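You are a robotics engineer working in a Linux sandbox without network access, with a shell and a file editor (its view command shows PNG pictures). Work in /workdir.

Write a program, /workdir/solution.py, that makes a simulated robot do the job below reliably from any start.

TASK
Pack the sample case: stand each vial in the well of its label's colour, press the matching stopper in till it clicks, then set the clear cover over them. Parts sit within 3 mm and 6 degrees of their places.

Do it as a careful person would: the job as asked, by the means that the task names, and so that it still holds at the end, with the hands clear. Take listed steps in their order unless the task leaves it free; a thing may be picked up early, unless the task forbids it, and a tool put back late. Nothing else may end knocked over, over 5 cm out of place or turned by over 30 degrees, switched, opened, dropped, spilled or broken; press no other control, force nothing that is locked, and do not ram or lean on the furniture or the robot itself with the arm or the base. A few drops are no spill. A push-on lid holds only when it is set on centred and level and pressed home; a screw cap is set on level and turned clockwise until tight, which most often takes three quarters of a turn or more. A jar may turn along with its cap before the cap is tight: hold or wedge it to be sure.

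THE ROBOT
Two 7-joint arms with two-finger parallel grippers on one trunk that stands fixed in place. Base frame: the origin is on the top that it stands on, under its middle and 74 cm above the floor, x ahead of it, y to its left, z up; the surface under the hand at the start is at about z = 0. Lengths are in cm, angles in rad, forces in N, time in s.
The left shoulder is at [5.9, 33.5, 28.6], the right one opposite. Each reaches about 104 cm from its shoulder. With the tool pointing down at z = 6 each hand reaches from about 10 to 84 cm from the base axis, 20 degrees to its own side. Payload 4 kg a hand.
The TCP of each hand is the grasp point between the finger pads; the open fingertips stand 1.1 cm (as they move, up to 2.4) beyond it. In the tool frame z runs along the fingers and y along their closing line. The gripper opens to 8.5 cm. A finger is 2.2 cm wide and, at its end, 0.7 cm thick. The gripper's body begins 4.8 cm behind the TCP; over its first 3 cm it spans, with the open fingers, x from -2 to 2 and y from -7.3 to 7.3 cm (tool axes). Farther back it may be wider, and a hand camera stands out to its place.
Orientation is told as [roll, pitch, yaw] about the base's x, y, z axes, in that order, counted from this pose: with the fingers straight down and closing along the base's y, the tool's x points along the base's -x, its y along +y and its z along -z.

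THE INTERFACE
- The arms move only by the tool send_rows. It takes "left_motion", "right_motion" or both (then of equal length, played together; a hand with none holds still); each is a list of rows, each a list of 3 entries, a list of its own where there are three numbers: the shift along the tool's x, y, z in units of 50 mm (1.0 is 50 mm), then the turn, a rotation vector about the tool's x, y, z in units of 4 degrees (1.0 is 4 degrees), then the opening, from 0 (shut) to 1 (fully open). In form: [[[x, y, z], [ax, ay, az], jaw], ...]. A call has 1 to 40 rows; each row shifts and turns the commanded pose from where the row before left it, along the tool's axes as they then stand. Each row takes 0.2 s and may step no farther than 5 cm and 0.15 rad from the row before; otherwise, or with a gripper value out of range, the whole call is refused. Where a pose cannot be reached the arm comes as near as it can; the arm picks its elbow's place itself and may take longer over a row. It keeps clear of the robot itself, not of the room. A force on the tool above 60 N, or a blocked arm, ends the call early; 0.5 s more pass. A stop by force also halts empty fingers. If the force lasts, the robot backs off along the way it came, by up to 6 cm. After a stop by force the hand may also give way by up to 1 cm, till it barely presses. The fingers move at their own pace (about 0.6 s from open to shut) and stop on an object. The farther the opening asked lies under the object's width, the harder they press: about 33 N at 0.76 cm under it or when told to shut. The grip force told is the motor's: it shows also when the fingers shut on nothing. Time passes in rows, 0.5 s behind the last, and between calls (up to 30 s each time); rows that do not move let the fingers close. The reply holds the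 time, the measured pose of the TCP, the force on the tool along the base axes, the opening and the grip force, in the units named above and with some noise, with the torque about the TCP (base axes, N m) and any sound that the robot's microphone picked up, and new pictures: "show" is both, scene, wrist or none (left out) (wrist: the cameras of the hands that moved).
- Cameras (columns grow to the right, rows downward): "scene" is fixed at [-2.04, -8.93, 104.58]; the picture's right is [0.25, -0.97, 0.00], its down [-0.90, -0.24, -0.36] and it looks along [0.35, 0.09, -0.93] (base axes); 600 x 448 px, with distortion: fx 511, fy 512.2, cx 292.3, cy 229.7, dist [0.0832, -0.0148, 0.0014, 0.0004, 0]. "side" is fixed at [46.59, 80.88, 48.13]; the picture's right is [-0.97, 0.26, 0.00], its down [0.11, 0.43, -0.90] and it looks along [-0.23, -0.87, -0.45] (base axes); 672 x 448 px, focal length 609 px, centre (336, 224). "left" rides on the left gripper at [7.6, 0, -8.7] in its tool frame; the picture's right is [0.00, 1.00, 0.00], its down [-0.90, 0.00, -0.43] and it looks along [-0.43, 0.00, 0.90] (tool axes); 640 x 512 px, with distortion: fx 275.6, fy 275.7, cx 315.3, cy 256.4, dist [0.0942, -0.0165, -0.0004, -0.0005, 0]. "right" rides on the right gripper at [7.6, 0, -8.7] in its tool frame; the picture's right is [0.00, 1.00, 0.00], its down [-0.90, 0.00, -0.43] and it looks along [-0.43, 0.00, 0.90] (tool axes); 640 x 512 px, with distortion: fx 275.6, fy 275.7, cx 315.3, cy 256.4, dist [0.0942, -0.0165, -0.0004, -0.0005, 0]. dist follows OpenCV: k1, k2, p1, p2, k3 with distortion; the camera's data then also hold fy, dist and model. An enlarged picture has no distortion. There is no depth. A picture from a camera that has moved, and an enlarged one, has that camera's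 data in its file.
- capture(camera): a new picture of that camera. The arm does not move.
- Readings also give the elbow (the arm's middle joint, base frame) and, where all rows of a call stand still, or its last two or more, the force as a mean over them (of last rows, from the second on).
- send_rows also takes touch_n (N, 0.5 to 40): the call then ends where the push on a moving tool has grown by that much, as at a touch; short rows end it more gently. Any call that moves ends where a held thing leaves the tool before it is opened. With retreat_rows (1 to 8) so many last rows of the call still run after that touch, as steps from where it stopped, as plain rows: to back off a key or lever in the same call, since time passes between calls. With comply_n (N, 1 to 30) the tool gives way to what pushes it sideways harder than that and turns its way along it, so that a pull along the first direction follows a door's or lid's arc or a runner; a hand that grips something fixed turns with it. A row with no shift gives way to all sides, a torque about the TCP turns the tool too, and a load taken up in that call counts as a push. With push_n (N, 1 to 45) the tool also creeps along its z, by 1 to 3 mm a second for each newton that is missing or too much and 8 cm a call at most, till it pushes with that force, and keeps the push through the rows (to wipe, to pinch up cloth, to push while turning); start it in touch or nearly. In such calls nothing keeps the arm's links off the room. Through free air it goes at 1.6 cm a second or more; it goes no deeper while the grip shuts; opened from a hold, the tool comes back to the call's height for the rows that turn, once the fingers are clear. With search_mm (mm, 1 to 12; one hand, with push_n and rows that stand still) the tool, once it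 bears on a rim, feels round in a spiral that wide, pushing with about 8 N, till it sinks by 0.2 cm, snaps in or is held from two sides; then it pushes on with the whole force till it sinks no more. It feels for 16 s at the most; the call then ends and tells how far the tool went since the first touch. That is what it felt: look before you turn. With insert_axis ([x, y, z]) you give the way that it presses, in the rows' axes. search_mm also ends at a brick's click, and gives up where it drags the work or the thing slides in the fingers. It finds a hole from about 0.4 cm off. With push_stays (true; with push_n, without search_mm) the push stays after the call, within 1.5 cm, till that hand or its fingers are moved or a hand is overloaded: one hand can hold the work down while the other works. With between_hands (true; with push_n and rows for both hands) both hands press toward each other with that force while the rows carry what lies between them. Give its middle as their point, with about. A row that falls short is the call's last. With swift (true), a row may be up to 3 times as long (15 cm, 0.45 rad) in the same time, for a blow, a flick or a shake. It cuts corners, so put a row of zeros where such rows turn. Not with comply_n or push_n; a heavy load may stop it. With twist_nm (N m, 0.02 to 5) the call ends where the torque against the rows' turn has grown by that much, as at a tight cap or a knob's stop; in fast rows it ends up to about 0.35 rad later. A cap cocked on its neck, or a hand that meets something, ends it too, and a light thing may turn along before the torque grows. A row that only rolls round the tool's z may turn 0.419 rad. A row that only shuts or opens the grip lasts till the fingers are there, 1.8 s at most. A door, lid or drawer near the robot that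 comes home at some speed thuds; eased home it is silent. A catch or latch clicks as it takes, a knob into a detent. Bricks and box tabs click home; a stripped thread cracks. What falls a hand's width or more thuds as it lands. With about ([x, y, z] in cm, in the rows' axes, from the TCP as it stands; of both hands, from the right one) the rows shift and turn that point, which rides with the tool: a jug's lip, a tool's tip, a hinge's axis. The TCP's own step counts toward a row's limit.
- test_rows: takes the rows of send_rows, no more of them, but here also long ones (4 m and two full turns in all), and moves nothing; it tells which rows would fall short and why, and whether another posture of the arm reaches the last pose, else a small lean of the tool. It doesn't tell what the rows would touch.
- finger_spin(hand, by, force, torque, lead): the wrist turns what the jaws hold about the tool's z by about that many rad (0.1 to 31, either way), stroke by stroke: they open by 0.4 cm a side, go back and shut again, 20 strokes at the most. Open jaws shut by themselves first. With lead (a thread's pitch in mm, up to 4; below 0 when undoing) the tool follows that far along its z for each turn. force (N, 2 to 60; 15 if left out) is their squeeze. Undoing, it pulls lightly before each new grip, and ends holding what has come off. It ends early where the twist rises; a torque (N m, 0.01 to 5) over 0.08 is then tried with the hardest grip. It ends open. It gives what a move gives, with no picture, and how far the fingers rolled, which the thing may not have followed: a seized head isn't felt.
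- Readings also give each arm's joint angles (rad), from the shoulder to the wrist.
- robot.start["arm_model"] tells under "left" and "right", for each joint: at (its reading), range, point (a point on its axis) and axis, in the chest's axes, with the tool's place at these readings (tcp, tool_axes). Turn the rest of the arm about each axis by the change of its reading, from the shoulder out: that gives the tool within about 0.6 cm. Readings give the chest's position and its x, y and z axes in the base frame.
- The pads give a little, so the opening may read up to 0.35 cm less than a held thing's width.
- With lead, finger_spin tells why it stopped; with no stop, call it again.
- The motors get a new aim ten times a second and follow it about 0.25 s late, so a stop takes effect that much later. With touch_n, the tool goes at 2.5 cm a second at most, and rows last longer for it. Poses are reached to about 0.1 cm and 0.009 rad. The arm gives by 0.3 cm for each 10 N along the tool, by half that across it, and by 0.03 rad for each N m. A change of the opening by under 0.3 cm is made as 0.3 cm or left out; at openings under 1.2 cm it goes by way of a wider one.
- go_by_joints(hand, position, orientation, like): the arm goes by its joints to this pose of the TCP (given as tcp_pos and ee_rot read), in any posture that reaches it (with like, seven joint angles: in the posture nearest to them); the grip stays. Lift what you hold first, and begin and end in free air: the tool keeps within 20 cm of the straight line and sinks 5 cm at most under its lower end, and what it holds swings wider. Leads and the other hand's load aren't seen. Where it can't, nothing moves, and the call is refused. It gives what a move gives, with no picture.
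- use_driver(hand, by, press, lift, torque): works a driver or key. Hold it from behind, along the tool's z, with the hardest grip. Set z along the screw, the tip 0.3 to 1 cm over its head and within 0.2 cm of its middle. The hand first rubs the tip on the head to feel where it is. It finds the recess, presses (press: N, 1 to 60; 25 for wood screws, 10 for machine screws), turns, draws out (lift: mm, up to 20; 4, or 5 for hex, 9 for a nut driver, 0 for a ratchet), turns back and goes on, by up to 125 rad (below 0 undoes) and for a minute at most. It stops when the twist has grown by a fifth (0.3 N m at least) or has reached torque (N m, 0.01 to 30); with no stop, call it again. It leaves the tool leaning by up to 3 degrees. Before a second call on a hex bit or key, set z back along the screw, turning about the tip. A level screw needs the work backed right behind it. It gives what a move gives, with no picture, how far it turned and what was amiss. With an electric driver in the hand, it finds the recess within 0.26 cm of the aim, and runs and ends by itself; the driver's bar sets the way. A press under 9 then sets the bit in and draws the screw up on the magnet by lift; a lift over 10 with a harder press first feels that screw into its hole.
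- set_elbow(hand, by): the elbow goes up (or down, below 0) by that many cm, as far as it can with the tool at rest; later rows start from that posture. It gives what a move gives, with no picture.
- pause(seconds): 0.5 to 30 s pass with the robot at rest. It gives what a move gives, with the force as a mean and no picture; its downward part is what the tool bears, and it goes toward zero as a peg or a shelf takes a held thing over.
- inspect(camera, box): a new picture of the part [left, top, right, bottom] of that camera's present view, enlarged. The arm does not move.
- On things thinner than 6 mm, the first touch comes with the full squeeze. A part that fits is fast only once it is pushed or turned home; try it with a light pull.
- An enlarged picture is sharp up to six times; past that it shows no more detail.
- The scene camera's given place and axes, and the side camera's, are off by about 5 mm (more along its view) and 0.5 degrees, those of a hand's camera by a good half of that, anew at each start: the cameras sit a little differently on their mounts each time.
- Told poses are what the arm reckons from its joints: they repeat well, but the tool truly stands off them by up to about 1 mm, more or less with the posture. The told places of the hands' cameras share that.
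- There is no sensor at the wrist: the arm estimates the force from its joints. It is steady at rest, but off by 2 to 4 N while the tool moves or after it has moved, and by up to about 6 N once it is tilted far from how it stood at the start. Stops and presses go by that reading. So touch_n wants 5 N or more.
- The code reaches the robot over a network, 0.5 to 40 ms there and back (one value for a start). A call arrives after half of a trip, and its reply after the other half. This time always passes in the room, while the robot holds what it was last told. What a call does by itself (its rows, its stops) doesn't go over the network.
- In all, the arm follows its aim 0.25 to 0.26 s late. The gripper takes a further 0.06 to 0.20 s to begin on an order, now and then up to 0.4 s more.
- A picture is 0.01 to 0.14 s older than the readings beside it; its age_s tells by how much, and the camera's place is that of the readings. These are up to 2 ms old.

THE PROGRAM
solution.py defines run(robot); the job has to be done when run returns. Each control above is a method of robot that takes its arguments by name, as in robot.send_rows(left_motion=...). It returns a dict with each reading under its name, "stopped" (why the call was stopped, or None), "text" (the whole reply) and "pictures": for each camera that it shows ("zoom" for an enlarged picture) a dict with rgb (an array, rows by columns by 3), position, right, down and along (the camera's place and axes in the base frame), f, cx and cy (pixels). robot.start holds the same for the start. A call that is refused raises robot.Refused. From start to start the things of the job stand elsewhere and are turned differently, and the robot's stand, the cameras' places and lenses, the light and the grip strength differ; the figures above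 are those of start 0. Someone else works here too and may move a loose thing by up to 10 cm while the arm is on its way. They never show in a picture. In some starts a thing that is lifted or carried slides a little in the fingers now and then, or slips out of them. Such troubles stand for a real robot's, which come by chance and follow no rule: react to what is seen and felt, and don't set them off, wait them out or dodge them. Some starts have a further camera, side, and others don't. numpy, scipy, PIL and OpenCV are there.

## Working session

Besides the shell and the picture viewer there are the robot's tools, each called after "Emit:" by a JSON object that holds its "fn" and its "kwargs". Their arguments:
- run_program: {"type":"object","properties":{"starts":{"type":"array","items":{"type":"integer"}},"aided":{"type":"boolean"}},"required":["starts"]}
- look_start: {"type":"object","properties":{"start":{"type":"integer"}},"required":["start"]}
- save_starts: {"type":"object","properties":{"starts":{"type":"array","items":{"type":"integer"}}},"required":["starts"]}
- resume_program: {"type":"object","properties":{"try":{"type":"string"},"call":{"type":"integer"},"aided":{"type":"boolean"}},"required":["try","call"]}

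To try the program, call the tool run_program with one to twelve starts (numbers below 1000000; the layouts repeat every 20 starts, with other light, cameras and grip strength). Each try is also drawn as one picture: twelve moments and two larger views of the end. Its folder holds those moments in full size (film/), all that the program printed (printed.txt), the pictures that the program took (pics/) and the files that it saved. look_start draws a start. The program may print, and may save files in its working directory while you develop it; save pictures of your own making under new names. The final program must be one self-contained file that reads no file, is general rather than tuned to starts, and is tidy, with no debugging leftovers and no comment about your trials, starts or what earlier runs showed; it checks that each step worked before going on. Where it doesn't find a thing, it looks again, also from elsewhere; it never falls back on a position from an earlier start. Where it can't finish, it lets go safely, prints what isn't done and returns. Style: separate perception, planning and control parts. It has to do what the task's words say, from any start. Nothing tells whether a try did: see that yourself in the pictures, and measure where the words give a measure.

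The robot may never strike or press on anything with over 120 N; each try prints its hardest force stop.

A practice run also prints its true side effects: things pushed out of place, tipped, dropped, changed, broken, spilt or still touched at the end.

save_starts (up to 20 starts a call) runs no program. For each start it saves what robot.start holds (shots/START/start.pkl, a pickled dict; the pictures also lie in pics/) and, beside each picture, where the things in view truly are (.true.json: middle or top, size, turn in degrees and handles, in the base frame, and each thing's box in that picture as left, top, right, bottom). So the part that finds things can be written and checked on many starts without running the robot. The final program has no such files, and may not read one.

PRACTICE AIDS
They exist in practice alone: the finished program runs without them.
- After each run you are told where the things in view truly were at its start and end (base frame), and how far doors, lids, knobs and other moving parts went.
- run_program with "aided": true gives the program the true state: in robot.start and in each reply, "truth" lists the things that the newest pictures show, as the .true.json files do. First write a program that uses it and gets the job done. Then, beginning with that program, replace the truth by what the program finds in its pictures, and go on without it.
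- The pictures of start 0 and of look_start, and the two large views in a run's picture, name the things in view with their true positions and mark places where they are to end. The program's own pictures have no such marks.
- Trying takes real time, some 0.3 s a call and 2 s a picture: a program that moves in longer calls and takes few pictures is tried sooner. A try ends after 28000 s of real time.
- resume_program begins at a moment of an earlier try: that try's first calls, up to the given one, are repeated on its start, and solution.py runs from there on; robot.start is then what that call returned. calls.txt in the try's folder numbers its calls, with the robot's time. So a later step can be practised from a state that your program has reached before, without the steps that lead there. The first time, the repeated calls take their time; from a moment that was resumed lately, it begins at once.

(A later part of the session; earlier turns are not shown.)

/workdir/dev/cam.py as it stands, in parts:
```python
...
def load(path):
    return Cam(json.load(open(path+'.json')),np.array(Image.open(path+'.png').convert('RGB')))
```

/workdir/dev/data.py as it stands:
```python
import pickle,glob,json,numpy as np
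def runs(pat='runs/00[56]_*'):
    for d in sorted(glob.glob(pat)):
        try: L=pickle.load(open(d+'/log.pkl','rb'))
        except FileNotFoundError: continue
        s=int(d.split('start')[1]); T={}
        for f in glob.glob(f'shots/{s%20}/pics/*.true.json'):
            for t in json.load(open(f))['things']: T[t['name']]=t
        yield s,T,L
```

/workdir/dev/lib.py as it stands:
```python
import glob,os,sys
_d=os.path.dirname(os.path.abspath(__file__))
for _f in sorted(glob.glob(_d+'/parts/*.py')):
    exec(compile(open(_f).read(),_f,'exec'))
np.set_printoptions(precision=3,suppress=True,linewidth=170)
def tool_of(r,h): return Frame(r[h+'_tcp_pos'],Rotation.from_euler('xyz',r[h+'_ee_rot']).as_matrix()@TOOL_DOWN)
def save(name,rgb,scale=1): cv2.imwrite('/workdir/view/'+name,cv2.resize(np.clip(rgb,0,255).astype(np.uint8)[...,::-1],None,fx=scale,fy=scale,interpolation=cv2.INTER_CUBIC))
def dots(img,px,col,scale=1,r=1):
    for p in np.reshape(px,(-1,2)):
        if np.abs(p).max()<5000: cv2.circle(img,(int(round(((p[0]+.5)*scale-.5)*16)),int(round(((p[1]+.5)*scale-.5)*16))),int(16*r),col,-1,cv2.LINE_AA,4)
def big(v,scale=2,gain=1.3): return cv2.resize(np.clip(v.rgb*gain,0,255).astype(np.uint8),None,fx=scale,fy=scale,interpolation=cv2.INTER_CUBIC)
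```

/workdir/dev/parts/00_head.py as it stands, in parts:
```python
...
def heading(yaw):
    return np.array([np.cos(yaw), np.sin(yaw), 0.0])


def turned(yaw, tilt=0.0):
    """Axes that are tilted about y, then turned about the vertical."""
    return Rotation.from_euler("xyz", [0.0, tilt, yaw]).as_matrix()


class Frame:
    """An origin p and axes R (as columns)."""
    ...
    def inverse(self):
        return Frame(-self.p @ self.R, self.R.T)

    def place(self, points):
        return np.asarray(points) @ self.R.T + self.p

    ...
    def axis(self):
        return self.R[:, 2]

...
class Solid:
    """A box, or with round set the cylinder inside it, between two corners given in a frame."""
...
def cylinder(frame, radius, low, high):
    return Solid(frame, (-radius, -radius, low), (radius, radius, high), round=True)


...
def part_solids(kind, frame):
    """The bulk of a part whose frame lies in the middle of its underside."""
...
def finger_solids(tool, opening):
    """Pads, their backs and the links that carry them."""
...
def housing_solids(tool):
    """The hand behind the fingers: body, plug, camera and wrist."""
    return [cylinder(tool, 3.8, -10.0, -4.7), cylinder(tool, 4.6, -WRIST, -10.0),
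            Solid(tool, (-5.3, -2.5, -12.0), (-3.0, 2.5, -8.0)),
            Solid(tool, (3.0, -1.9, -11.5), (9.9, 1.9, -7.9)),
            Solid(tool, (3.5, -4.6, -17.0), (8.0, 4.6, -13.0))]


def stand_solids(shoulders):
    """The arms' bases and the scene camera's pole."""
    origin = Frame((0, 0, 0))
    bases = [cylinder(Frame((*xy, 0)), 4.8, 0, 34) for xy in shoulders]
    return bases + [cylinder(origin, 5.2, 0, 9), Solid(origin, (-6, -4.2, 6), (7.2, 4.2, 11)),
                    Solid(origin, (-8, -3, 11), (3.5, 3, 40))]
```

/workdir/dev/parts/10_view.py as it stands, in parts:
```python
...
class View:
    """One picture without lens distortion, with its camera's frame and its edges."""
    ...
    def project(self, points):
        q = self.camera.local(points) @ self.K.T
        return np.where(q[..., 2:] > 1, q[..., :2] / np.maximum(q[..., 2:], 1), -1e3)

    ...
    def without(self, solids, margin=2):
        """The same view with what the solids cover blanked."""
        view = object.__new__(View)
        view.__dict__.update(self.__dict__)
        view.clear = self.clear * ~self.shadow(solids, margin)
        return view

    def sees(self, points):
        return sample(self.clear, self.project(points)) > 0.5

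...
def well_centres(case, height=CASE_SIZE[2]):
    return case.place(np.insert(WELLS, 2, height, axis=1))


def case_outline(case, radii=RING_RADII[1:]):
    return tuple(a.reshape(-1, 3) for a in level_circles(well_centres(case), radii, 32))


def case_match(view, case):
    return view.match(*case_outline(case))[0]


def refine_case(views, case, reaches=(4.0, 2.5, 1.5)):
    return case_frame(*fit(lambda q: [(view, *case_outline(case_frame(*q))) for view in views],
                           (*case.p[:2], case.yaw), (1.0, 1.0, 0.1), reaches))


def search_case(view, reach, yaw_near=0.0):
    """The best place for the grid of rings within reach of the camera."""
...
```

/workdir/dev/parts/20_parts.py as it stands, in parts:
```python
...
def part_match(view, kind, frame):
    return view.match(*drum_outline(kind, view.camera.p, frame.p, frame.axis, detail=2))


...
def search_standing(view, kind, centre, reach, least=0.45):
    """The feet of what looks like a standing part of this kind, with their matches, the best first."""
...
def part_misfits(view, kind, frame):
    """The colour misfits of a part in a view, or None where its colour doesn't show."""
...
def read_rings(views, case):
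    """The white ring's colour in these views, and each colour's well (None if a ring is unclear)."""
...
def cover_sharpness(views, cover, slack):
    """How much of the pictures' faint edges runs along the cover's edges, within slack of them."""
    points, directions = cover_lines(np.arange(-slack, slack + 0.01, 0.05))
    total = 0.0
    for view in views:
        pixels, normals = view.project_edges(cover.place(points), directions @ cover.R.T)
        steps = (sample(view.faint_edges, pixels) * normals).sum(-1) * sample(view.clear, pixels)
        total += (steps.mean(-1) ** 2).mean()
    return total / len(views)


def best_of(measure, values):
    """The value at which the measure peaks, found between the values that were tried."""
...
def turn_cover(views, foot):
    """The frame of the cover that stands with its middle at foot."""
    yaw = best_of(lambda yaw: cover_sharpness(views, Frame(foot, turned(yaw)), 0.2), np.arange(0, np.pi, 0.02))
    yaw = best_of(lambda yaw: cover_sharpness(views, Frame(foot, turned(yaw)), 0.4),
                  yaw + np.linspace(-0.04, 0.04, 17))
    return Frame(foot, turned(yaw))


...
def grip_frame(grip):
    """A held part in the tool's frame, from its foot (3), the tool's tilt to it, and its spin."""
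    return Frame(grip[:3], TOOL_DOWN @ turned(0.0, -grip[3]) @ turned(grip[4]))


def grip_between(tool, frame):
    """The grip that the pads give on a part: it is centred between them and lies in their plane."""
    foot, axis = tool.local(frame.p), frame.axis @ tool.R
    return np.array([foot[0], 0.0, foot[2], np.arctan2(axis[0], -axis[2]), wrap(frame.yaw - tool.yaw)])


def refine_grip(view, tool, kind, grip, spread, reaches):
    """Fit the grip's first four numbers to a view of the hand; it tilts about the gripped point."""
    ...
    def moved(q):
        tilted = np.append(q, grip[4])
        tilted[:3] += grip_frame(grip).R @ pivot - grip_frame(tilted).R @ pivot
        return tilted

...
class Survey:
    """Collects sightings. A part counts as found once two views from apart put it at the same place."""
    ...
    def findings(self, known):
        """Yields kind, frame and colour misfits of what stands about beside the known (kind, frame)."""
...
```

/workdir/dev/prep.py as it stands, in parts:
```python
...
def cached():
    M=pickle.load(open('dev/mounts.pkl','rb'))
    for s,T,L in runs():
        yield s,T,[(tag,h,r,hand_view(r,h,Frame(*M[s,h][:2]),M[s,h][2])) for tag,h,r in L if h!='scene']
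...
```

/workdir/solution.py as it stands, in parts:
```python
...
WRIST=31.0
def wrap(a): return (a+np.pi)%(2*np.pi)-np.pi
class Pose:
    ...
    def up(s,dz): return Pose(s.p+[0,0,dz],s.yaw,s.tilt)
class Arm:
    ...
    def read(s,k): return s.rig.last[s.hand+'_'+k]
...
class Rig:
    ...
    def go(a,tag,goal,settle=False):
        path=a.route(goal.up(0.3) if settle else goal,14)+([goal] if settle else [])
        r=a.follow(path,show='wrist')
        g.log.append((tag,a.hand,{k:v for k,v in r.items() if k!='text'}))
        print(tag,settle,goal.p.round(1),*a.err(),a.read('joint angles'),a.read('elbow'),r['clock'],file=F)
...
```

```bash
cd /workdir && cat > dev/parts/30_plan.py <<'EOF'

# ======================================================================================
# Planning: what stands where, and which poses and routes keep clear of it
# ======================================================================================

CRUISE_FLOOR = 10.4       # while travelling, hand and load stay above this: higher than any part stands
TRAY_RIM = 1.15           # and the fingertips go no lower than this, where they can help it
LONGEST_ROW, WIDEST_TURN = 4.4, 0.135


@dataclass
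class Part:
    kind: str
    colour: str = "clear"
    frame: Frame = None       # where it stands, if that is known
    packed: bool = False

    def __str__(self):
        return f"{self.colour} {self.kind}"


class Scene:
    """What is known of the case and its parts."""

    def __init__(self, shoulders):
        self.stand = stand_solids([shoulder[:2] for shoulder in shoulders])
        self.case = None
        self.wells = None
        self.parts = [Part(kind, colour) for kind in ("vial", "stopper") for colour in COLOURS] + [Part("cover")]

    def part(self, kind, colour):
        return next(part for part in self.parts if (part.kind, part.colour) == (kind, colour))

    def seat(self, part):
        """The part's frame when it is packed."""
        if part.kind == "cover":
            return raised(self.case, CASE_LEDGE)
        height = CASE_LEDGE + (VIAL_HEIGHT - PLUG_HEIGHT if part.kind == "stopper" else 0.0)
        return Frame(well_centres(self.case, height)[self.wells[part.colour]])

    def move_case(self, case):
        self.case = case
        for part in self.parts:
            if part.packed:
                part.frame = self.seat(part)

    def known(self, but=None):
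        return [part for part in self.parts if part.frame is not None and part is not but]

    def solids(self, parts):
        return [solid for part in parts for solid in part_solids(part.kind, part.frame)]

    def case_solids(self):
        return [] if self.case is None else part_solids("case", self.case)

    def bounds(self):
        """The stretch of table over which the hand is clear of the walls: the middle, and near the parts."""
        places = np.array([(42.0, 38.0), (10.0, -38.0)] + [part.frame.p[:2] for part in self.known()])
        return places.min(0) - 17.0, places.max(0) + 17.0


def tool_frame(position, yaw, tilt=0.0):
    return Frame(position, turned(yaw, tilt) @ TOOL_DOWN)


def tilt_of(tool):
    return np.arctan2(-tool.axis @ heading(tool.yaw), -tool.axis[2])


def raised(frame, by):
    return Frame(frame.p + by * UP, frame.R)


def straight(start, goal, step=3.0):
    """Frames along the straight way from start to goal."""
    turn = Rotation.from_matrix(goal.R @ start.R.T).as_rotvec()
    count = int(max(np.linalg.norm(goal.p - start.p) / step, np.linalg.norm(turn) / WIDEST_TURN)) + 1
    return [Frame(start.p + share * (goal.p - start.p), Rotation.from_rotvec(share * turn).as_matrix() @ start.R)
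            for share in np.linspace(0, 1, count + 1)[1:]]


@lru_cache(maxsize=None)
def hand_skin(opening):
    """Points on the hand, in the tool's frame."""
    tool = Frame((0, 0, 0))
    solids = finger_solids(tool, opening) + housing_solids(tool)
    return np.concatenate([solid.skin(np.clip(solid.half.max() / 2, 0.75, 2.4)) for solid in solids])


def load_skin(kind, grip):
    return np.concatenate([solid.skin(1.2) for solid in part_solids(kind, grip_frame(grip))])


class Space:
    """The room that is left for one hand."""

    def __init__(self, solids, bounds):
        self.solids = solids
        self.low, self.high = bounds

    def clearance(self, tool, skin):
        """The least distance from these points of the tool to anything, up to 3 cm."""
        points = tool.place(skin)
        low, high = points.min(0), points.max(0)
        least = min(3.0, *(low[:2] - self.low), *(self.high - high[:2]))
        for solid in self.solids:
            gap = np.linalg.norm(solid.frame.p - np.clip(solid.frame.p, low, high)) - np.linalg.norm(solid.half)
            if gap < least:
                least = min(least, solid.distance(points).min())
        return least


class Reach:
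    """One arm's workspace, told by the wrist's bearing and distance from the shoulder.

    The twist is the tool's yaw less that bearing; the last joint is in mid-range at a twist of pi.
    """

    def __init__(self, shoulder):
        self.shoulder = np.array(shoulder, float)

    def bearing(self, point):
        return np.arctan2(point[1] - self.shoulder[1], point[0] - self.shoulder[0])

    def polar(self, tool, twist_near=np.pi):
        wrist = tool.p - WRIST * tool.axis
        bearing = self.bearing(wrist)
        twist = twist_near + wrap(tool.yaw - bearing - twist_near)
        return np.array([bearing, np.linalg.norm((wrist - self.shoulder)[:2]), tool.p[2], twist, tilt_of(tool)])

    def tool(self, bearing, distance, height, twist, tilt):
        tool = tool_frame((0, 0, 0), bearing + twist, tilt)
        position = self.shoulder + distance * heading(bearing) + WRIST * tool.axis
        return Frame((*position[:2], height), tool.R)

    def holds(self, tool):
        bearing, distance, _, twist, _ = self.polar(tool)
        stretch = np.linalg.norm(tool.p - WRIST * tool.axis - self.shoulder)
        return abs(bearing) < 2.2 and distance > 20 and 25.3 < stretch < 69 and abs(twist - np.pi) < 2.35

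    def arc(self, start, twist, goal):
        """Frames that swing round the shoulder from start, which has about this twist, to goal."""
        ends = self.polar(start, twist), self.polar(goal)
        for count in range(1, 200):
            frames = [self.tool(*q) for q in np.linspace(*ends, count + 1)]
            if all(len(straight(a, b, LONGEST_ROW)) == 1 for a, b in zip(frames, frames[1:])):
                return frames[1:]

    def route(self, start, twist, goal, skin, space):
        """Up, over and down to the goal, as low as is clear; None if no height is."""
        sag = max(-(skin @ frame.R[2]).min() for frame in (start, goal))
        lowest = max(CRUISE_FLOOR + sag, min(start.p[2], goal.p[2]))
        needed = min(0.8, space.clearance(start, skin) - 0.1, space.clearance(goal, skin) - 0.1)
        for level in lowest + np.array([0.0, 2.0, 5.0, 9.0, 14.0]):
            first, last = (raised(frame, max(level - frame.p[2], 0.0)) for frame in (start, goal))
            legs = [straight(start, first), self.arc(first, twist, last), straight(last, goal)]
            if all(space.clearance(frame, skin) > needed for leg in legs for frame in leg):
                return [frame for leg in legs for frame in (leg + leg[-1:] if len(leg) > 1 else leg)]
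        return None


YAWS = np.arange(0, 2 * np.pi, np.pi / 18)


def grasp_pose(part, yaw, tilt):
    """The tool's frame with the pads on the part."""
    point = part.frame.place(GRIP_HEIGHTS[part.kind] * UP)
    depth = {"vial": 1.0, "stopper": 0.35, "cover": 0.6}[part.kind]
    if part.kind == "stopper":
        point[2] = TRAY_RIM + depth + 0.5 * abs(np.sin(tilt))
    tool = tool_frame(point, yaw, tilt)
    return Frame(point - (FINGERTIP - depth) * tool.axis, tool.R)


def seating_pose(seat, grip, yaw):
    """The tool's frame, at this yaw, that puts the held part's foot upright at the seat."""
    return Frame(seat.p, turned(yaw + grip[4])) @ grip_frame(grip).inverse()


def rank_poses(poses, reach, twist, space, extra_cost):
    """The poses that the arm reaches with its hand clear, the best first, each with its cost."""
    ranked = []
    for tool in filter(reach.holds, poses):
        clearance = space.clearance(tool, hand_skin(WORK_OPENING))
        if clearance > 0.05:
            new_twist = reach.polar(tool)[3]
            cost = 4 * max(0.9 - clearance, 0) + 0.1 * abs(new_twist - twist) + 0.05 * (new_twist - np.pi) ** 2
            ranked.append((cost + extra_cost(tool), tool))
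    return sorted(ranked, key=lambda entry: entry[0])


def rank_grasps(part, reach, twist, space):
    """Ways to take a part: straight from above if there is room, else with the tool leaning."""
    ranked = []
    for lean in (0.0, 0.15, 0.3, 0.45, 0.6, 0.75):
        if ranked and ranked[0][0] < 5 * lean + 0.5:
            break
        yaws = part.frame.yaw + np.arange(4) * np.pi / 2 if part.kind == "cover" else YAWS
        poses = [grasp_pose(part, yaw, tilt) for yaw in yaws for tilt in {lean, -lean}]
        ranked += rank_poses(poses, reach, twist, space, lambda tool: 5 * lean)
        ranked.sort(key=lambda entry: entry[0])
    return ranked


def rank_seatings(part, seat, grip, case, reach, twist, space):
    """Ways to seat the held part; those are better that bring the camera over the case."""
    def poor_view(tool):
        return 0.06 * np.linalg.norm((tool.place(CAMERA_SEAT) - case.p)[:2])

    yaws = seat.yaw - grip[4] + np.array([0, np.pi]) if part.kind == "cover" else YAWS
    return rank_poses([seating_pose(seat, grip, yaw) for yaw in yaws], reach, twist, space, poor_view)


def viewpoints(reach, target, twist, height):
    """Poses that show the target from a camera at this height, those nearest to this twist first."""
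    for tilt, change in product((0.0, -0.25, -0.5), (0.0, 0.4, -0.4, 0.8, -0.8)):
        yaw = reach.bearing(target) + twist + change
        eye = np.append(target[:2], height) - height * np.tan(0.25 - 0.8 * tilt) * heading(yaw)
        tool = tool_frame(eye, yaw, tilt)
        tool = Frame(eye - tool.R @ CAMERA_SEAT, tool.R)
        if reach.holds(tool):
            yield tool

EOF
cat > dev/parts/40_control.py <<'EOF'

# ======================================================================================
# Control: the arms, their grippers and their cameras
# ======================================================================================

TOUCH = 8.0               # N: ends a guarded move


class Setback(Exception):
    """A step did not go as planned."""


class Rig:
    """The robot and its latest readings."""

    def __init__(self, robot):
        self.robot = robot
        self.readings = robot.start
        self.arms = {side: Arm(self, side) for side in ("left", "right")}

    def send(self, **orders):
        try:
            self.readings = self.robot.send_rows(**orders)
        except self.robot.Refused as refusal:
            raise Setback(f"a move was refused: {refusal}") from refusal
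        return self.readings

    def other(self, arm):
        return self.arms["right" if arm.side == "left" else "left"]


class Arm:
    """One arm. Every move starts from the measured pose, so that errors don't add up."""

    def __init__(self, rig, side):
        self.rig, self.side = rig, side
        self.sign = 1 if side == "left" else -1
        start = rig.robot.start
        self.reach = Reach(np.add(start["arm_model"][side]["point"][0], start["chest position"]) * (1, 1, 0)
                           + start["chest position"][2] * UP)
        self.jaw = self.opening
        self.mount = Frame((0, 0, 0))
        self.white = None
        self.parked = False

    def _reading(self, name):
        return self.rig.readings[f"{self.side}_{name}"]

    @property
    def tool(self):
        axes = Rotation.from_euler("xyz", self._reading("ee_rot")).as_matrix() @ TOOL_DOWN
        return Frame(self._reading("tcp_pos"), axes)

    @property
    def opening(self):
        return self._reading("opening")

    @property
    def twist(self):
        return self.reach.polar(self.tool, np.pi - self.sign * self._reading("joint angles")[6])[3]

    def solids(self):
        return finger_solids(self.tool, self.opening) + housing_solids(self.tool)

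    def _rows(self, path):
        rows, jaw = [], float(np.clip(self.jaw / FULL_OPENING, 0, 1))
        for before, after in zip([self.tool] + path, path):
            step = before.inverse() @ after
            turn = Rotation.from_matrix(step.R).as_rotvec(degrees=True)
            rows.append([(step.p / 5).tolist(), (turn / 4).tolist(), jaw])
        return rows

    def _send(self, rows, **options):
        return self.rig.send(**{f"{self.side}_motion": rows}, **options)

    def can_follow(self, path):
        sparse = [path[i] for i in np.unique(np.linspace(0, len(path) - 1, 40).round().astype(int))]
        try:
            reply = self.rig.robot.test_rows(**{f"{self.side}_motion": self._rows(sparse)})
        except self.rig.robot.Refused:
            return False
        return not any("fall short" in key for key in reply)

    def follow(self, path):
        """Move through free air. The last step is kept short, so that the arm arrives exactly."""
        before, goal = ([self.tool] + path)[-2:]
        near = straight(goal, before, 0.3)[0] if np.linalg.norm(goal.p - before.p) > 0.4 else goal
        rows = self._rows(path[:-1] + [near, goal, goal])
        self.parked = False
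        for first in range(0, len(rows), 40):
            reply = self._send(rows[first:first + 40])
            if reply["stopped"]:
                raise Setback(f"the {self.side} arm was stopped on its way")
        if np.linalg.norm(self.tool.p - goal.p) > 1.5:
            raise Setback(f"the {self.side} arm fell short")

    def rise(self, by):
        self.follow(straight(self.tool, raised(self.tool, by), 2.0))

    def lower(self, goal):
        """Line up above the goal, then go straight down to it or to a touch. Tells if it touched."""
        above = raised(goal, max(self.tool.p[2] - goal.p[2] - 0.3, 0.0))
        path = straight(self.tool, above, 0.5) + straight(above, goal, 0.5)
        rows = self._rows(path)
        return any(self._send(rows[i:i + 40], touch_n=TOUCH)["stopped"] for i in range(0, len(rows), 40))

    def set_jaw(self, opening):
        self.jaw = opening
        self._send(self._rows([self.tool] * 3))

    def push(self, force, search_mm=None):
        """Press straight down with this force; with search_mm, feel round for the way in first."""
        options = {"search_mm": search_mm} if search_mm else {}
        if abs(tilt_of(self.tool)) > 0.05:
            options["insert_axis"] = (-UP @ self.tool.R).tolist()
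        return self._send(self._rows([self.tool] * 5), push_n=force, **options)

    def _view(self, picture):
        view = View(picture)
        view.camera = view.camera @ self.mount
        if self.white is not None:
            view.white = self.white
        return view

    def look(self):
        """A view from the hand's camera, with both hands blanked."""
        view = self._view(self.rig.robot.capture(camera=self.side)["pictures"][self.side])
        return view.without(finger_solids(self.tool, self.opening) + self.rig.other(self).solids())

    def look_at_fingers(self):
        """An enlarged view of what lies between the fingers."""
        reply = self.rig.robot.inspect(camera=self.side, box=[225, 215, 405, 359])
        return self._view(reply["pictures"]["zoom"]).without(finger_solids(self.tool, self.opening + 0.1), 1)

EOF
cat > dev/parts/50_task.py <<'EOF'

# ======================================================================================
# The task: find everything, then pack the vials, the stoppers and the cover
# ======================================================================================

# Spots from which each hand surveys its own side of the table: x, y to that side, twist.
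SURVEY_SPOTS = ((36, 26, 3.1), (36, 36, 4.7), (22, 20, 3.1), (20, 40, 3.8), (46, 20, 1.6), (10, 16, 3.1),
                (10, 46, 4.2), (40, 46, 4.7), (26, 30, 1.2), (34, 4, 3.1), (48, 34, 4.7), (16, 6, 4.2))
HOVER = {"vial": 1.0, "stopper": 1.0, "cover": 1.0}


class Packing:
    def __init__(self, robot):
        self.rig = Rig(robot)
        self.arms = self.rig.arms
        self.scene = Scene([arm.reach.shoulder for arm in self.arms.values()])

    # ---------------------------------------------------------------------------------- moving about

    def space(self, arm, but=None):
        scene = self.scene
        solids = scene.stand + scene.case_solids() + scene.solids(scene.known(but)) + self.rig.other(arm).solids()
        return Space(solids, scene.bounds())

    def travel(self, arm, poses, above=None, load=None):
        """Go to the first of the poses that the arm can get to, or to where above(pose) waits over it."""
        skin = hand_skin(round(max(arm.opening, arm.jaw), 1))
        if load is not None:
            skin = np.concatenate([skin, load])
        space = self.space(arm)
        for pose in list(poses)[:10]:
            goal = pose if above is None else above(pose)
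            if space.clearance(goal, skin) < 0.05:
                continue
            path = arm.reach.route(arm.tool, arm.twist, goal, skin, space)
            if path and arm.can_follow(path + straight(goal, pose)):
                arm.follow(path)
                return pose
        raise Setback(f"the {arm.side} arm found no way")

    def park(self, arm):
        """Move the arm aside, out of the other's way."""
        if not arm.parked:
            case_y = 0.0 if self.scene.case is None else self.scene.case.p[1]
            spot = (34.0, arm.sign * max(40.0, arm.sign * case_y + 30.0), 26.0)
            twists = sorted((np.pi, np.pi + 0.9, np.pi - 0.9), key=lambda twist: abs(twist - arm.twist))
            self.travel(arm, [tool_frame(spot, arm.reach.bearing(spot) + twist) for twist in twists])
            arm.parked = True

    def take_turn(self, arm):
        self.park(self.rig.other(arm))
        return arm

    def look_from(self, arm, target, twist, height):
        arm.jaw = FULL_OPENING
        self.travel(self.take_turn(arm), viewpoints(arm.reach, target, twist, height))
        return arm.look().without(self.scene.stand)

    # ---------------------------------------------------------------------------------- finding things

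    def find_case(self):
        """Find the case roughly, in the scene camera or else from the hands."""
        def views():
            yield View(self.rig.robot.start["pictures"]["scene"]), 70
            for arm in self.arms.values():
                self.park(arm)
            yield View(self.rig.robot.capture(camera="scene")["pictures"]["scene"]), 70
            for arm, twist in product(self.arms.values(), (3.1, 1.6, 4.7)):
                yield self.look_from(arm, np.array([32.0, 0.0]), twist, 34), 40

        for view, reach in views():
            case = search_case(view, reach)
            if case_match(view, case) > 0.6:
                return case
        raise Setback("the case was not found")

    def calibrate(self, arm):
        """Learn the hand camera's mount and its white, and the wells' colours, from three looks at the case."""
        twists = sorted((1.1, 2.6, 4.1) if arm.sign > 0 else (5.2, 3.7, 2.2), reverse=arm.twist > np.pi)
        views = [self.look_from(arm, self.scene.case.p, twist, height) for twist, height in zip(twists, (24, 30, 24))]
        cases = [search_case(view, 30, self.scene.case.yaw) for view in views]
        self.scene.move_case(cases[-1])
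        mount, case = calibrate(views, cases)
        for view in views:
            view.camera = view.camera @ mount
        white, wells = read_rings(views, case)
        print("calibration", arm.side, mount.p.round(2), case.p.round(2), round(case.yaw, 3), [round(float(case_match(view, case)), 2) for view in views], white, wells and list(map(int, wells.values())))
        if min(case_match(view, case) for view in views) < 0.6 or wells is None:
            raise Setback("the views of the case disagree")
        arm.mount, arm.white, self.scene.wells = mount, white, wells
        self.scene.move_case(case)
        for view in views:
            view.white = white
        return views

    def survey(self, arm, wanted, views=(), near=None):
        """Look about till the wanted parts are found: near a place first, then all over the table."""
        scene = self.scene
        survey = Survey({part.kind for part in scene.parts if part.frame is None})

        def take(view):
            survey.add(view.without(scene.case_solids() + scene.solids(p for p in scene.parts if p.packed)))
            for kind, frame, misfits in survey.findings([(part.kind, part.frame) for part in scene.known()]):
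                part = scene.part(kind, "clear" if misfits is None else COLOURS[misfits.argmin()])
                print("found", part, frame.p.round(2), round(frame.yaw, 3), misfits is not None and np.sort(misfits)[:2].round(1), part.frame is None)
                if part.frame is None and (misfits is None or misfits.min() < WRONG_COLOUR):
                    part.frame = frame

        for view in views:
            take(view)
        spots = [] if near is None else [(arm, near, twist) for twist in (3.1, 1.5, 4.7)]
        for hand in (arm, self.rig.other(arm)):
            if hand.white is not None:
                spots += [(hand, np.array([x, hand.sign * y]), np.pi - hand.sign * (twist - np.pi))
                          for x, y, twist in SURVEY_SPOTS]
        for hand, target, twist in spots:
            if all(part.frame is not None for part in wanted):
                return
            try:
                take(self.look_from(hand, target, twist, 30))
                print("looked at", target)
            except Setback as setback:
                print("no look at", target, setback)

    def prepare(self):
        self.scene.move_case(self.find_case())
        for side, kinds in (("right", ("stopper", "cover")), ("left", ("vial",))):
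            arm = self.arms[side]
            views = attempt(lambda: self.calibrate(arm))
            self.survey(arm, [part for part in self.scene.parts if part.kind in kinds], views)

    def track_case(self, view):
        """Update the case's place from a view; tells how far it had moved."""
        scene, before = self.scene, self.scene.case

        def open_view(case):
            scene.move_case(case)
            return view.without(scene.solids(part for part in scene.known() if part.kind != "cover"), 1)

        case = refine_case([open_view(before)], before)
        match, share = open_view(case).match(*case_outline(case))
        print("  case", case.p.round(2), round(case.yaw, 4), round(float(match), 2), round(float(share), 2))
        if match * 0.75 / min(max(share, 0.2), 0.75) < 0.55:
            case = search_case(view, 30, before.yaw)
            case = refine_case([open_view(case)], case)
            match, share = open_view(case).match(*case_outline(case))
            print("  case again", case.p.round(2), round(case.yaw, 4), round(float(match), 2), round(float(share), 2))
            if match * 0.75 / min(max(share, 0.2), 0.75) < 0.55:
                scene.move_case(before)
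                raise Setback("the case is not where it was")
        return np.abs(well_centres(case) - well_centres(before)).max()

    # ---------------------------------------------------------------------------------- fetching

    def grasps(self, part, arm):
        return rank_grasps(part, arm.reach, arm.twist, self.space(arm, but=part))

    def confirm(self, part, view):
        """Find the part again in a close view, about where it was."""
        view = view.without(self.scene.stand)
        for match, foot in search_standing(view, part.kind, part.frame.p, 1.0):
            misfits = part_misfits(view, part.kind, Frame(foot))
            print("  confirm", foot.round(2), round(match, 2), misfits is not None and misfits.round(0))
            if part.kind == "cover":
                return turn_cover([view], foot)
            if misfits is None or misfits[COLOURS.index(part.colour)] < min(misfits.min() + 3, WRONG_COLOUR):
                return Frame(foot)
        raise Setback(f"the {part} is not where it was")

    def fetch(self, part, arm):
        """Take the part in the hand; gives the grip."""
        arm.jaw = WORK_OPENING
        grasp = self.travel(self.take_turn(arm), [tool for _, tool in self.grasps(part, arm)],
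                            above=lambda tool: raised(tool, max(4.0, 12.6 - tool.p[2])))
        frame, part.frame = part.frame, part.frame
        part.frame = self.confirm(part, arm.look())
        grasp = grasp_pose(part, grasp.yaw + wrap(part.frame.yaw - frame.yaw, np.pi), tilt_of(grasp))
        print("  grasp", grasp.p.round(2), round(grasp.yaw, 2), round(tilt_of(grasp), 2), round(self.space(arm, part).clearance(grasp, hand_skin(WORK_OPENING)), 2))
        if arm.lower(grasp) and arm.tool.p[2] > grasp.p[2] + 0.3:
            raise Setback(f"the hand met something on the way down to the {part}")
        arm.set_jaw(0.0)
        print("  closed", arm.opening, (arm.tool.p - grasp.p).round(2))
        if not self.holds(arm, part):
            raise Setback(f"the fingers missed the {part}")
        grip = grip_between(arm.tool, part.frame)
        part.frame = None
        self.measure_grip(arm, part, grip)
        return grip

    @staticmethod
    def holds(arm, part):
        return -0.4 < arm.opening - GRIP_WIDTHS[part.kind] < 0.25

    def measure_grip(self, arm, part, grip):
        view = arm.look_at_fingers()
        kept = refine_grip(view, arm.tool, part.kind, grip, (0.2, 0.1, 0.003, 0.001), (14.0, 7.0, 3.5))
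        free = refine_grip(view, arm.tool, part.kind, kept, (0.3, 0.1, 0.3, 0.1), (10.0, 6.0, 3.5))
        print("  grip", grip.round(3), "kept", (kept - grip)[:4].round(3), round(float(part_match(view, part.kind, arm.tool @ grip_frame(kept))[0]), 2),
              "free", (free - grip)[:4].round(3), round(float(part_match(view, part.kind, arm.tool @ grip_frame(free))[0]), 2))
        return kept

    # ---------------------------------------------------------------------------------- seating

    def line_up(self, part, arm, grip):
        """Bring the held part over its seat; gives the grip and the pose that seats it, as seen from there."""
        scene = self.scene
        hover = {"vial": 6.3, "stopper": 2.8, "cover": 7.6}[part.kind]
        for _ in range(3):
            seatings = rank_seatings(part, scene.seat(part), grip, scene.case, arm.reach, arm.twist, self.space(arm))
            pose = self.travel(arm, [tool for _, tool in seatings], lambda tool: raised(tool, hover),
                               load_skin(part.kind, grip))
            if not self.holds(arm, part):
                raise Setback(f"the {part} slipped out of the hand")
            grip = self.measure_grip(arm, part, grip)
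            view = arm.look()
            if part.kind == "cover":
                def sharpness(spin):
                    return cover_sharpness([view], arm.tool @ grip_frame(np.append(grip[:4], spin)), 0.4)
                spin = best_of(sharpness, grip[4] + np.linspace(-0.06, 0.06, 25))
                print("  spin", grip[4], spin)
                grip[4] = spin
            else:
                view = view.without(part_solids(part.kind, arm.tool @ grip_frame(grip)))
            if self.track_case(view) < 1.0:
                yaw = pose.yaw + wrap(scene.case.yaw - grip[4] - pose.yaw, np.pi) * (part.kind == "cover")
                return grip, seating_pose(scene.seat(part), grip, yaw)
        raise Setback("the case keeps moving")

    def seat(self, part, arm, grip):
        """Set the held part into its seat and let go."""
        for tries in range(4):
            grip, pose = self.line_up(part, arm, grip)
            arm.lower(raised(pose, -0.5))
            print("  touch", (arm.tool.p - pose.p).round(2), self.rig.readings[f"{arm.side}_force"], self.rig.readings.get("heard"))
            if arm.tool.p[2] > pose.p[2] + 0.45 and tries > 0:
                arm.push(8, search_mm=4)
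                print("  search", (arm.tool.p - pose.p).round(2), self.rig.readings[f"{arm.side}_force"], self.rig.readings.get("heard"))
            if arm.tool.p[2] < pose.p[2] + 0.45:
                break
            arm.rise(1.5)
        else:
            raise Setback(f"the {part} would not go in")
        if part.kind == "stopper":
            for force in (18, 24, 28):
                heard = arm.push(force).get("heard")
                print("  push", force, (arm.tool.p - pose.p).round(2), self.rig.readings[f"{arm.side}_force"], heard)
                if heard:
                    break
        arm.set_jaw(WORK_OPENING)
        part.packed, part.frame = True, self.scene.seat(part)
        arm.rise(5.0)
        self.track_case(arm.look())

    # ---------------------------------------------------------------------------------- the whole job

    def pack(self, kind):
        scene = self.scene
        arm = self.arms["left" if kind == "vial" else "right"]
        last_seen = None
        for _ in range(14):
            left = [part for part in scene.parts if part.kind == kind and not part.packed]
            if not left:
                return
            try:
                self.survey(arm, left, near=last_seen)
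                found = [part for part in left if part.frame is not None]
                if not found:
                    break
                part = min(found, key=lambda part: ([cost for cost, _ in self.grasps(part, arm)] + [99])[0])
                print(part, self.rig.readings["clock"])
                last_seen = part.frame.p
                self.seat(part, arm, self.fetch(part, arm))
            except Setback as setback:
                print("SETBACK", setback, self.rig.readings["stopped"], self.rig.readings.get("heard"), arm.tool.p, arm.opening)
                if not part.packed:
                    part.frame = None
                arm.set_jaw(WORK_OPENING)
                arm.rise(max(14 - arm.tool.p[2], 1.0))
        raise Setback(f"not all {kind}s are packed")


def attempt(step, tries=3):
    """Carry out a step, starting it afresh after a setback."""
    for _ in range(tries - 1):
        try:
            return step()
        except Setback as setback:
            print(f"Trying again: {setback}.")
    return step()


def run(robot):
    job = Packing(robot)
    try:
        job.prepare()
        for kind in ("vial", "stopper", "cover"):
            job.pack(kind)
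    except Setback as setback:
        print(f"Giving up: {setback}.")
    for arm in job.arms.values():
        job.park(arm)
    print("left:", [str(part) for part in job.scene.parts if not part.packed])
EOF
cat > dev/recorder.py <<'EOF'


# ---- development recorder (not part of the final program)
import pickle as _pk, builtins as _bi, traceback as _tb, time as _time
_real_run = run
_F = None
_N = [0]
def print(*a, **k):
    _bi.print(f"[{_N[0]}]", *a, file=_F, flush=True)
    if a and any(w in str(a[0]) for w in ("SETBACK", "Giving", "left:", "Not done", "Trying", "Done", "Setback")): _bi.print(f"[{_N[0]}]", *[str(x)[:110] for x in a])
class _Rec:
    def __init__(s, robot):
        s._r = robot; s.start = robot.start; s.Refused = robot.Refused; s._f = open('rec.pkl', 'wb'); s._put('start', {}, robot.start)
    def _put(s, name, kw, r):
        if isinstance(r, dict):
            r = dict(r); r['pictures'] = {c: {**p, 'rgb': cv2.imencode('.png', np.ascontiguousarray(p['rgb']), [cv2.IMWRITE_PNG_COMPRESSION, 1])[1]} for c, p in r.get('pictures', {}).items()}
        _pk.dump((name, kw, r), s._f); s._f.flush()
    def __getattr__(s, name):
        def call(**kw):
            _N[0] += 1
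            try: r = getattr(s._r, name)(**kw)
            except s.Refused as e: s._put(name, kw, str(e)); print('REFUSED', name, e); raise
            s._put(name, kw, r)
            if r.get('stopped') and 'as much as was asked' not in r['stopped']: print('   stopped:', r['stopped'])
            if r.get('heard'): print('   heard:', r['heard'])
            return r
        return call
def run(robot):
    global _F
    _F = open('log.txt', 'w'); np.set_printoptions(suppress=True, linewidth=200); t = _time.time()
    try: _real_run(_Rec(robot))
    except Exception: _bi.print(_tb.format_exc()); _bi.print(_tb.format_exc(), file=_F)
    _bi.print('real', round(_time.time() - t), 'calls', _N[0]); _F.close()
EOF
cat > dev/build.py <<'EOF'
import glob,sys,os
d=os.path.dirname(os.path.abspath(__file__))
s=''.join(open(f).read() for f in sorted(glob.glob(d+'/parts/*.py')))
if sys.argv[1:]!=['final']: s+=open(d+'/recorder.py').read()
open(d+'/../solution.py','w').write(s); print(len(s.splitlines()),'lines')
EOF
python3 dev/build.py; python3 - <<'EOF'
import sys; sys.path.insert(0,'/workdir/dev')
from lib import *
import pickle,time
d=pickle.load(open('/workdir/shots/15/start.pkl','rb'))
print(d['arm_model']['left']['point'][:2],d['chest position'])
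class R: start=d; Refused=KeyError
j=Packing(R); a=j.arms['right']; print(a.reach.shoulder,a.twist,len(hand_skin(3.6)))
j.scene.move_case(j.find_case()); t=time.time()
p=j.scene.parts[9]
for xy in((2.8,-11),(0,-19.5),(5.6,-24.5),(30,-30)):
    p.frame=Frame((*xy,0)); g=j.grasps(p,a); print(len(g),[(round(c,2),round(a.reach.polar(t)[3],2),round(tilt_of(t),2)) for c,t in g[:2]],time.time()-t)
    r=a.reach.route(a.tool,a.twist,raised(g[0][1],9),hand_skin(3.6),j.space(a)); print(r and len(r),time.time()-t)
for x,y,tw in SURVEY_SPOTS: print(x,y,[(t.p.round(),t.place(CAMERA_SEAT).round(),round(tilt_of(t),2),round(j.space(a).clearance(t,hand_skin(8.5)),1)) for t in list(viewpoints(a.reach,np.array([x,-y]),tw,30))[:1]])
EOF
```

```text
1337 lines
[[6.0, 33.0, -12.83], [6.14, 33.52, 0.0]] [-0.01, -0.01, 28.57]
[  5.99 -33.01  28.57] 5.494480589937569 1036
2 [(np.float64(5.75), np.float64(5.35), np.float64(0.75)), (np.float64(5.87), np.float64(2.21), np.float64(-0.75))] 0.07380890846252441
13 0.08420372009277344
2 [(np.float64(2.47), np.float64(3.28), np.float64(-0.45)), (np.float64(2.83), np.float64(2.66), np.float64(-0.45))] 0.09934711456298828
None 0.14374470710754395
7 [(np.float64(3.22), np.float64(3.29), np.float64(-0.6)), (np.float64(3.24), np.float64(3.07), np.float64(-0.6))] 0.1620481014251709
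None 0.212630033493042
25 [(np.float64(0.94), np.float64(4.07), np.float64(-0.15)), (np.float64(0.94), np.float64(4.23), np.float64(-0.15))] 0.22457361221313477
18 0.23467731475830078
36 26 [(array([ 36., -26.,  21.]), array([ 44., -25.,  30.]), np.float64(0.0), 3.0)]
36 36 [(array([ 36., -36.,  21.]), array([ 37., -28.,  30.]), np.float64(0.0), 3.0)]
22 20 [(array([ 22., -20.,  21.]), array([ 28., -15.,  30.]), np.float64(0.0), 3.0)]
20 40 [(array([ 25., -39.,  23.]), array([ 34., -37.,  30.]), np.float64(-0.25), 3.0)]
46 20 [(array([ 46., -20.,  21.]), array([ 49., -27.,  30.]), np.float64(0.0), 3.0)]
10 16 [(array([ 11., -11.,  23.]), array([14., -2., 30.]), np.float64(-0.25), 3.0)]
10 46 [(array([ 15., -47.,  23.]), array([ 24., -49.,  30.]), np.float64(-0.25), np.float64(0.1))]
40 46 [(array([ 40., -46.,  21.]), array([ 43., -39.,  30.]), np.float64(0.0), 3.0)]
26 30 [(array([ 26., -30.,  21.]), array([ 24., -37.,  30.]), np.float64(0.0), 3.0)]
34 4 [(array([34., -4., 21.]), array([40.,  1., 30.]), np.float64(0.0), 3.0)]
48 34 [(array([ 48., -34.,  21.]), array([ 48., -26.,  30.]), np.float64(0.0), 3.0)]
16 6 [(array([16., -6., 21.]), array([11., -0., 30.]), np.float64(0.0), 3.0)]
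```

```bash
cd /workdir && cat > dev/t_pole.py <<'EOF'
from prep import *
import pickle
ims=[]
def draw(v):
    im=big(v,1,1.2)
    for s in stand_solids([(6,33),(6,-33)])[2:]: dots(im,v.project(s.skin(2.5)),(255,0,0),1,0.8)
    return cv2.resize(im,(640,480))
for s in (15,7,9):
    d=pickle.load(open(f'shots/{s}/start.pkl','rb'))
    if 'side' in d['pictures']: ims.append(draw(View(d['pictures']['side'])))
for s,T,L in cached():
    for tag,h,r,v in L:
        if len(ims)<9 and v.sees(np.array([[0,-6,3.],[0,6,3],[9,0,10]])).all() and 100<v.project(np.array([0,0,10.]))[0]<540: ims.append(draw(v)); break
ims+=[0*ims[0]]*(9-len(ims))
save('a.png',np.vstack([np.hstack(ims[i:i+3]) for i in (0,3,6)]),0.85)
EOF
python3 dev/t_pole.py
```

```text
(no output)
```

View /workdir/view/a.png

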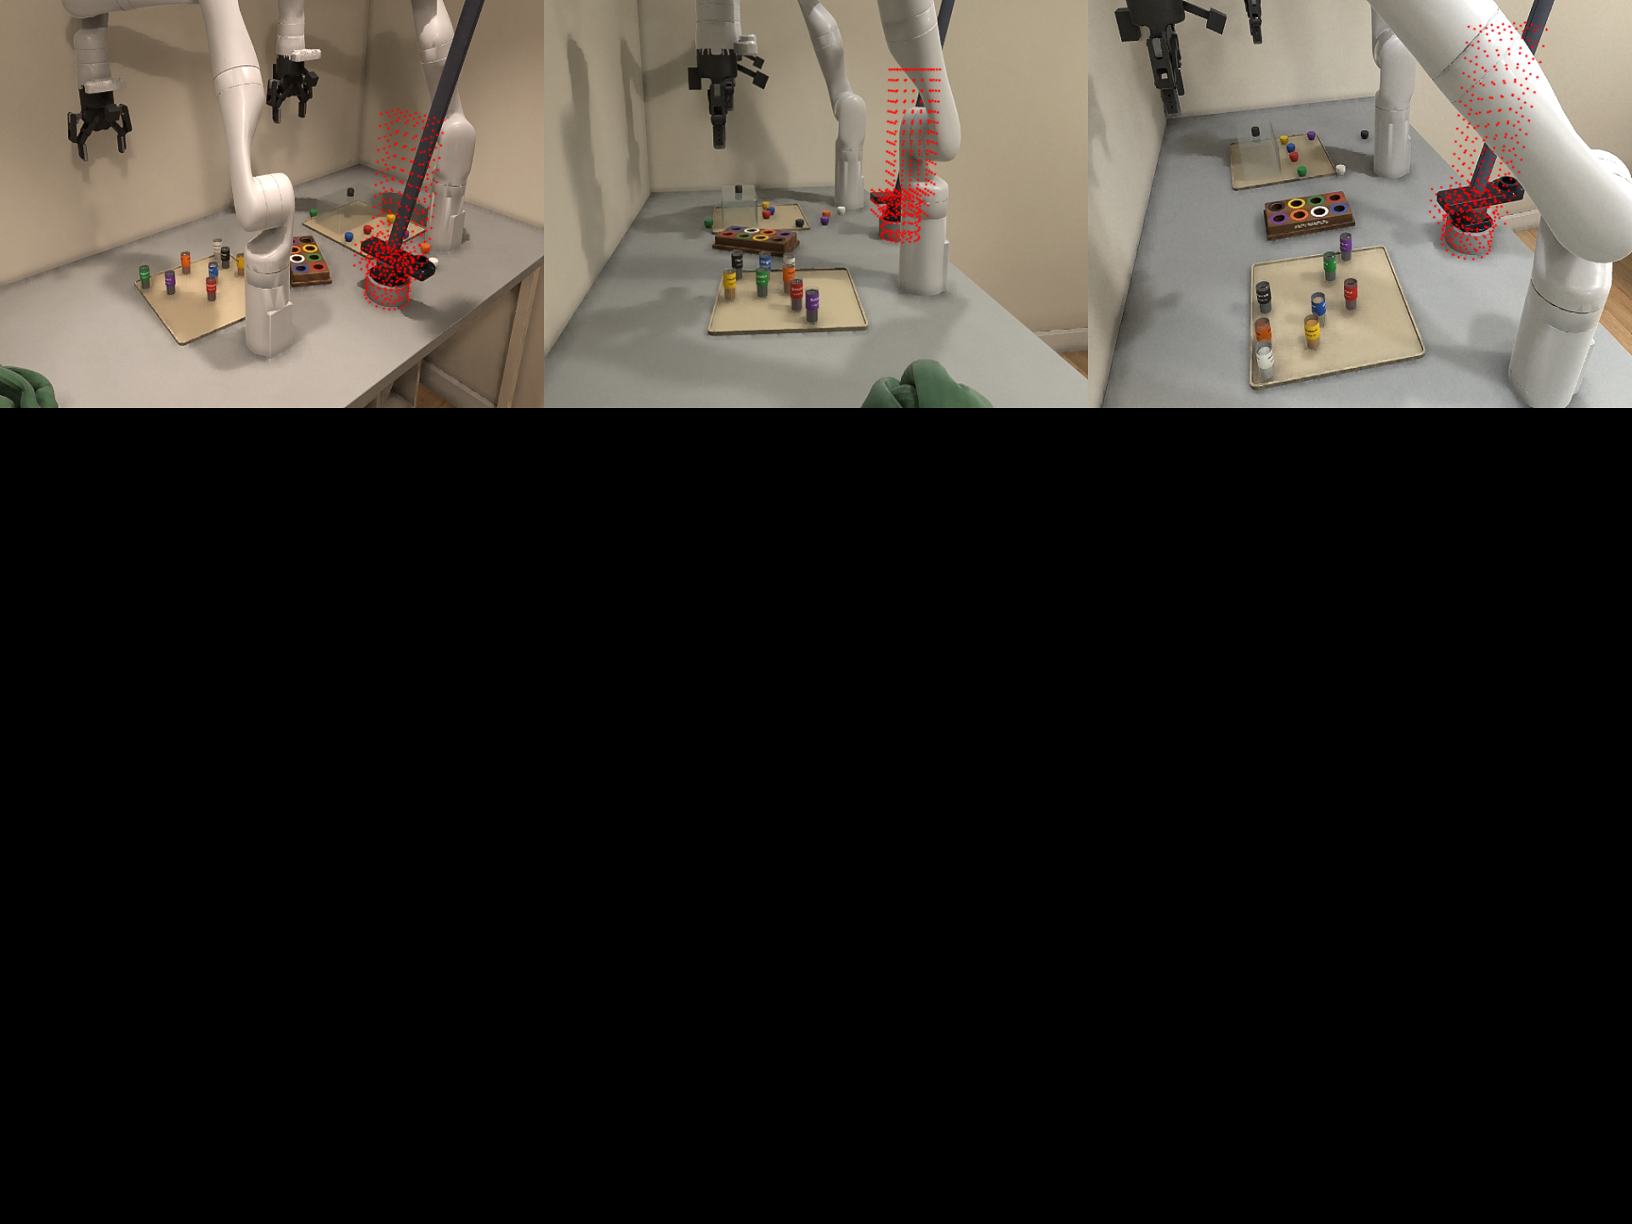

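```bash
cd /workdir && python3 - <<'EOF'
p='/workdir/dev/parts/00_head.py'
s=open(p).read()
s=s.replace('''    return bases + [cylinder(origin, 5.2, 0, 9), Solid(origin, (-6, -4.2, 6), (7.2, 4.2, 11)),
                    Solid(origin, (-8, -3, 11), (3.5, 3, 40))]''','''    return bases + [cylinder(origin, 5.2, 0, 9), Solid(origin, (-10.5, -3.8, 7), (7.0, 3.8, 11)),
                    cylinder(Frame((0, 0, 10), turned(0.0, -0.27)), 2.4, 0, 60)]''')
s=s.replace("cylinder(tool, 4.6, -WRIST, -10.0)","cylinder(tool, 4.0, -WRIST, -10.0)")
open(p,'w').write(s)
EOF
cat > dev/t_pole.py <<'EOF'
from prep import *
import pickle
ims=[]
def draw(v):
    im=big(v,2,1.2)
    for s in stand_solids([(6,33),(6,-33)])[2:]: dots(im,v.project(s.skin(2.5)),(255,0,0),2,1)
    x=int(np.clip(2*v.project(np.array([0,0,20.]))[0]-200,0,im.shape[1]-400))
    return im[:760,x:x+400]
for s in range(20):
    d=pickle.load(open(f'shots/{s}/start.pkl','rb'))
    if 'side' in d['pictures'] and s in (15,9,0,16): ims.append(draw(View(d['pictures']['side'])))
save('a.png',np.hstack(ims))
EOF
python3 dev/t_pole.py
```

```text
(no output)
```

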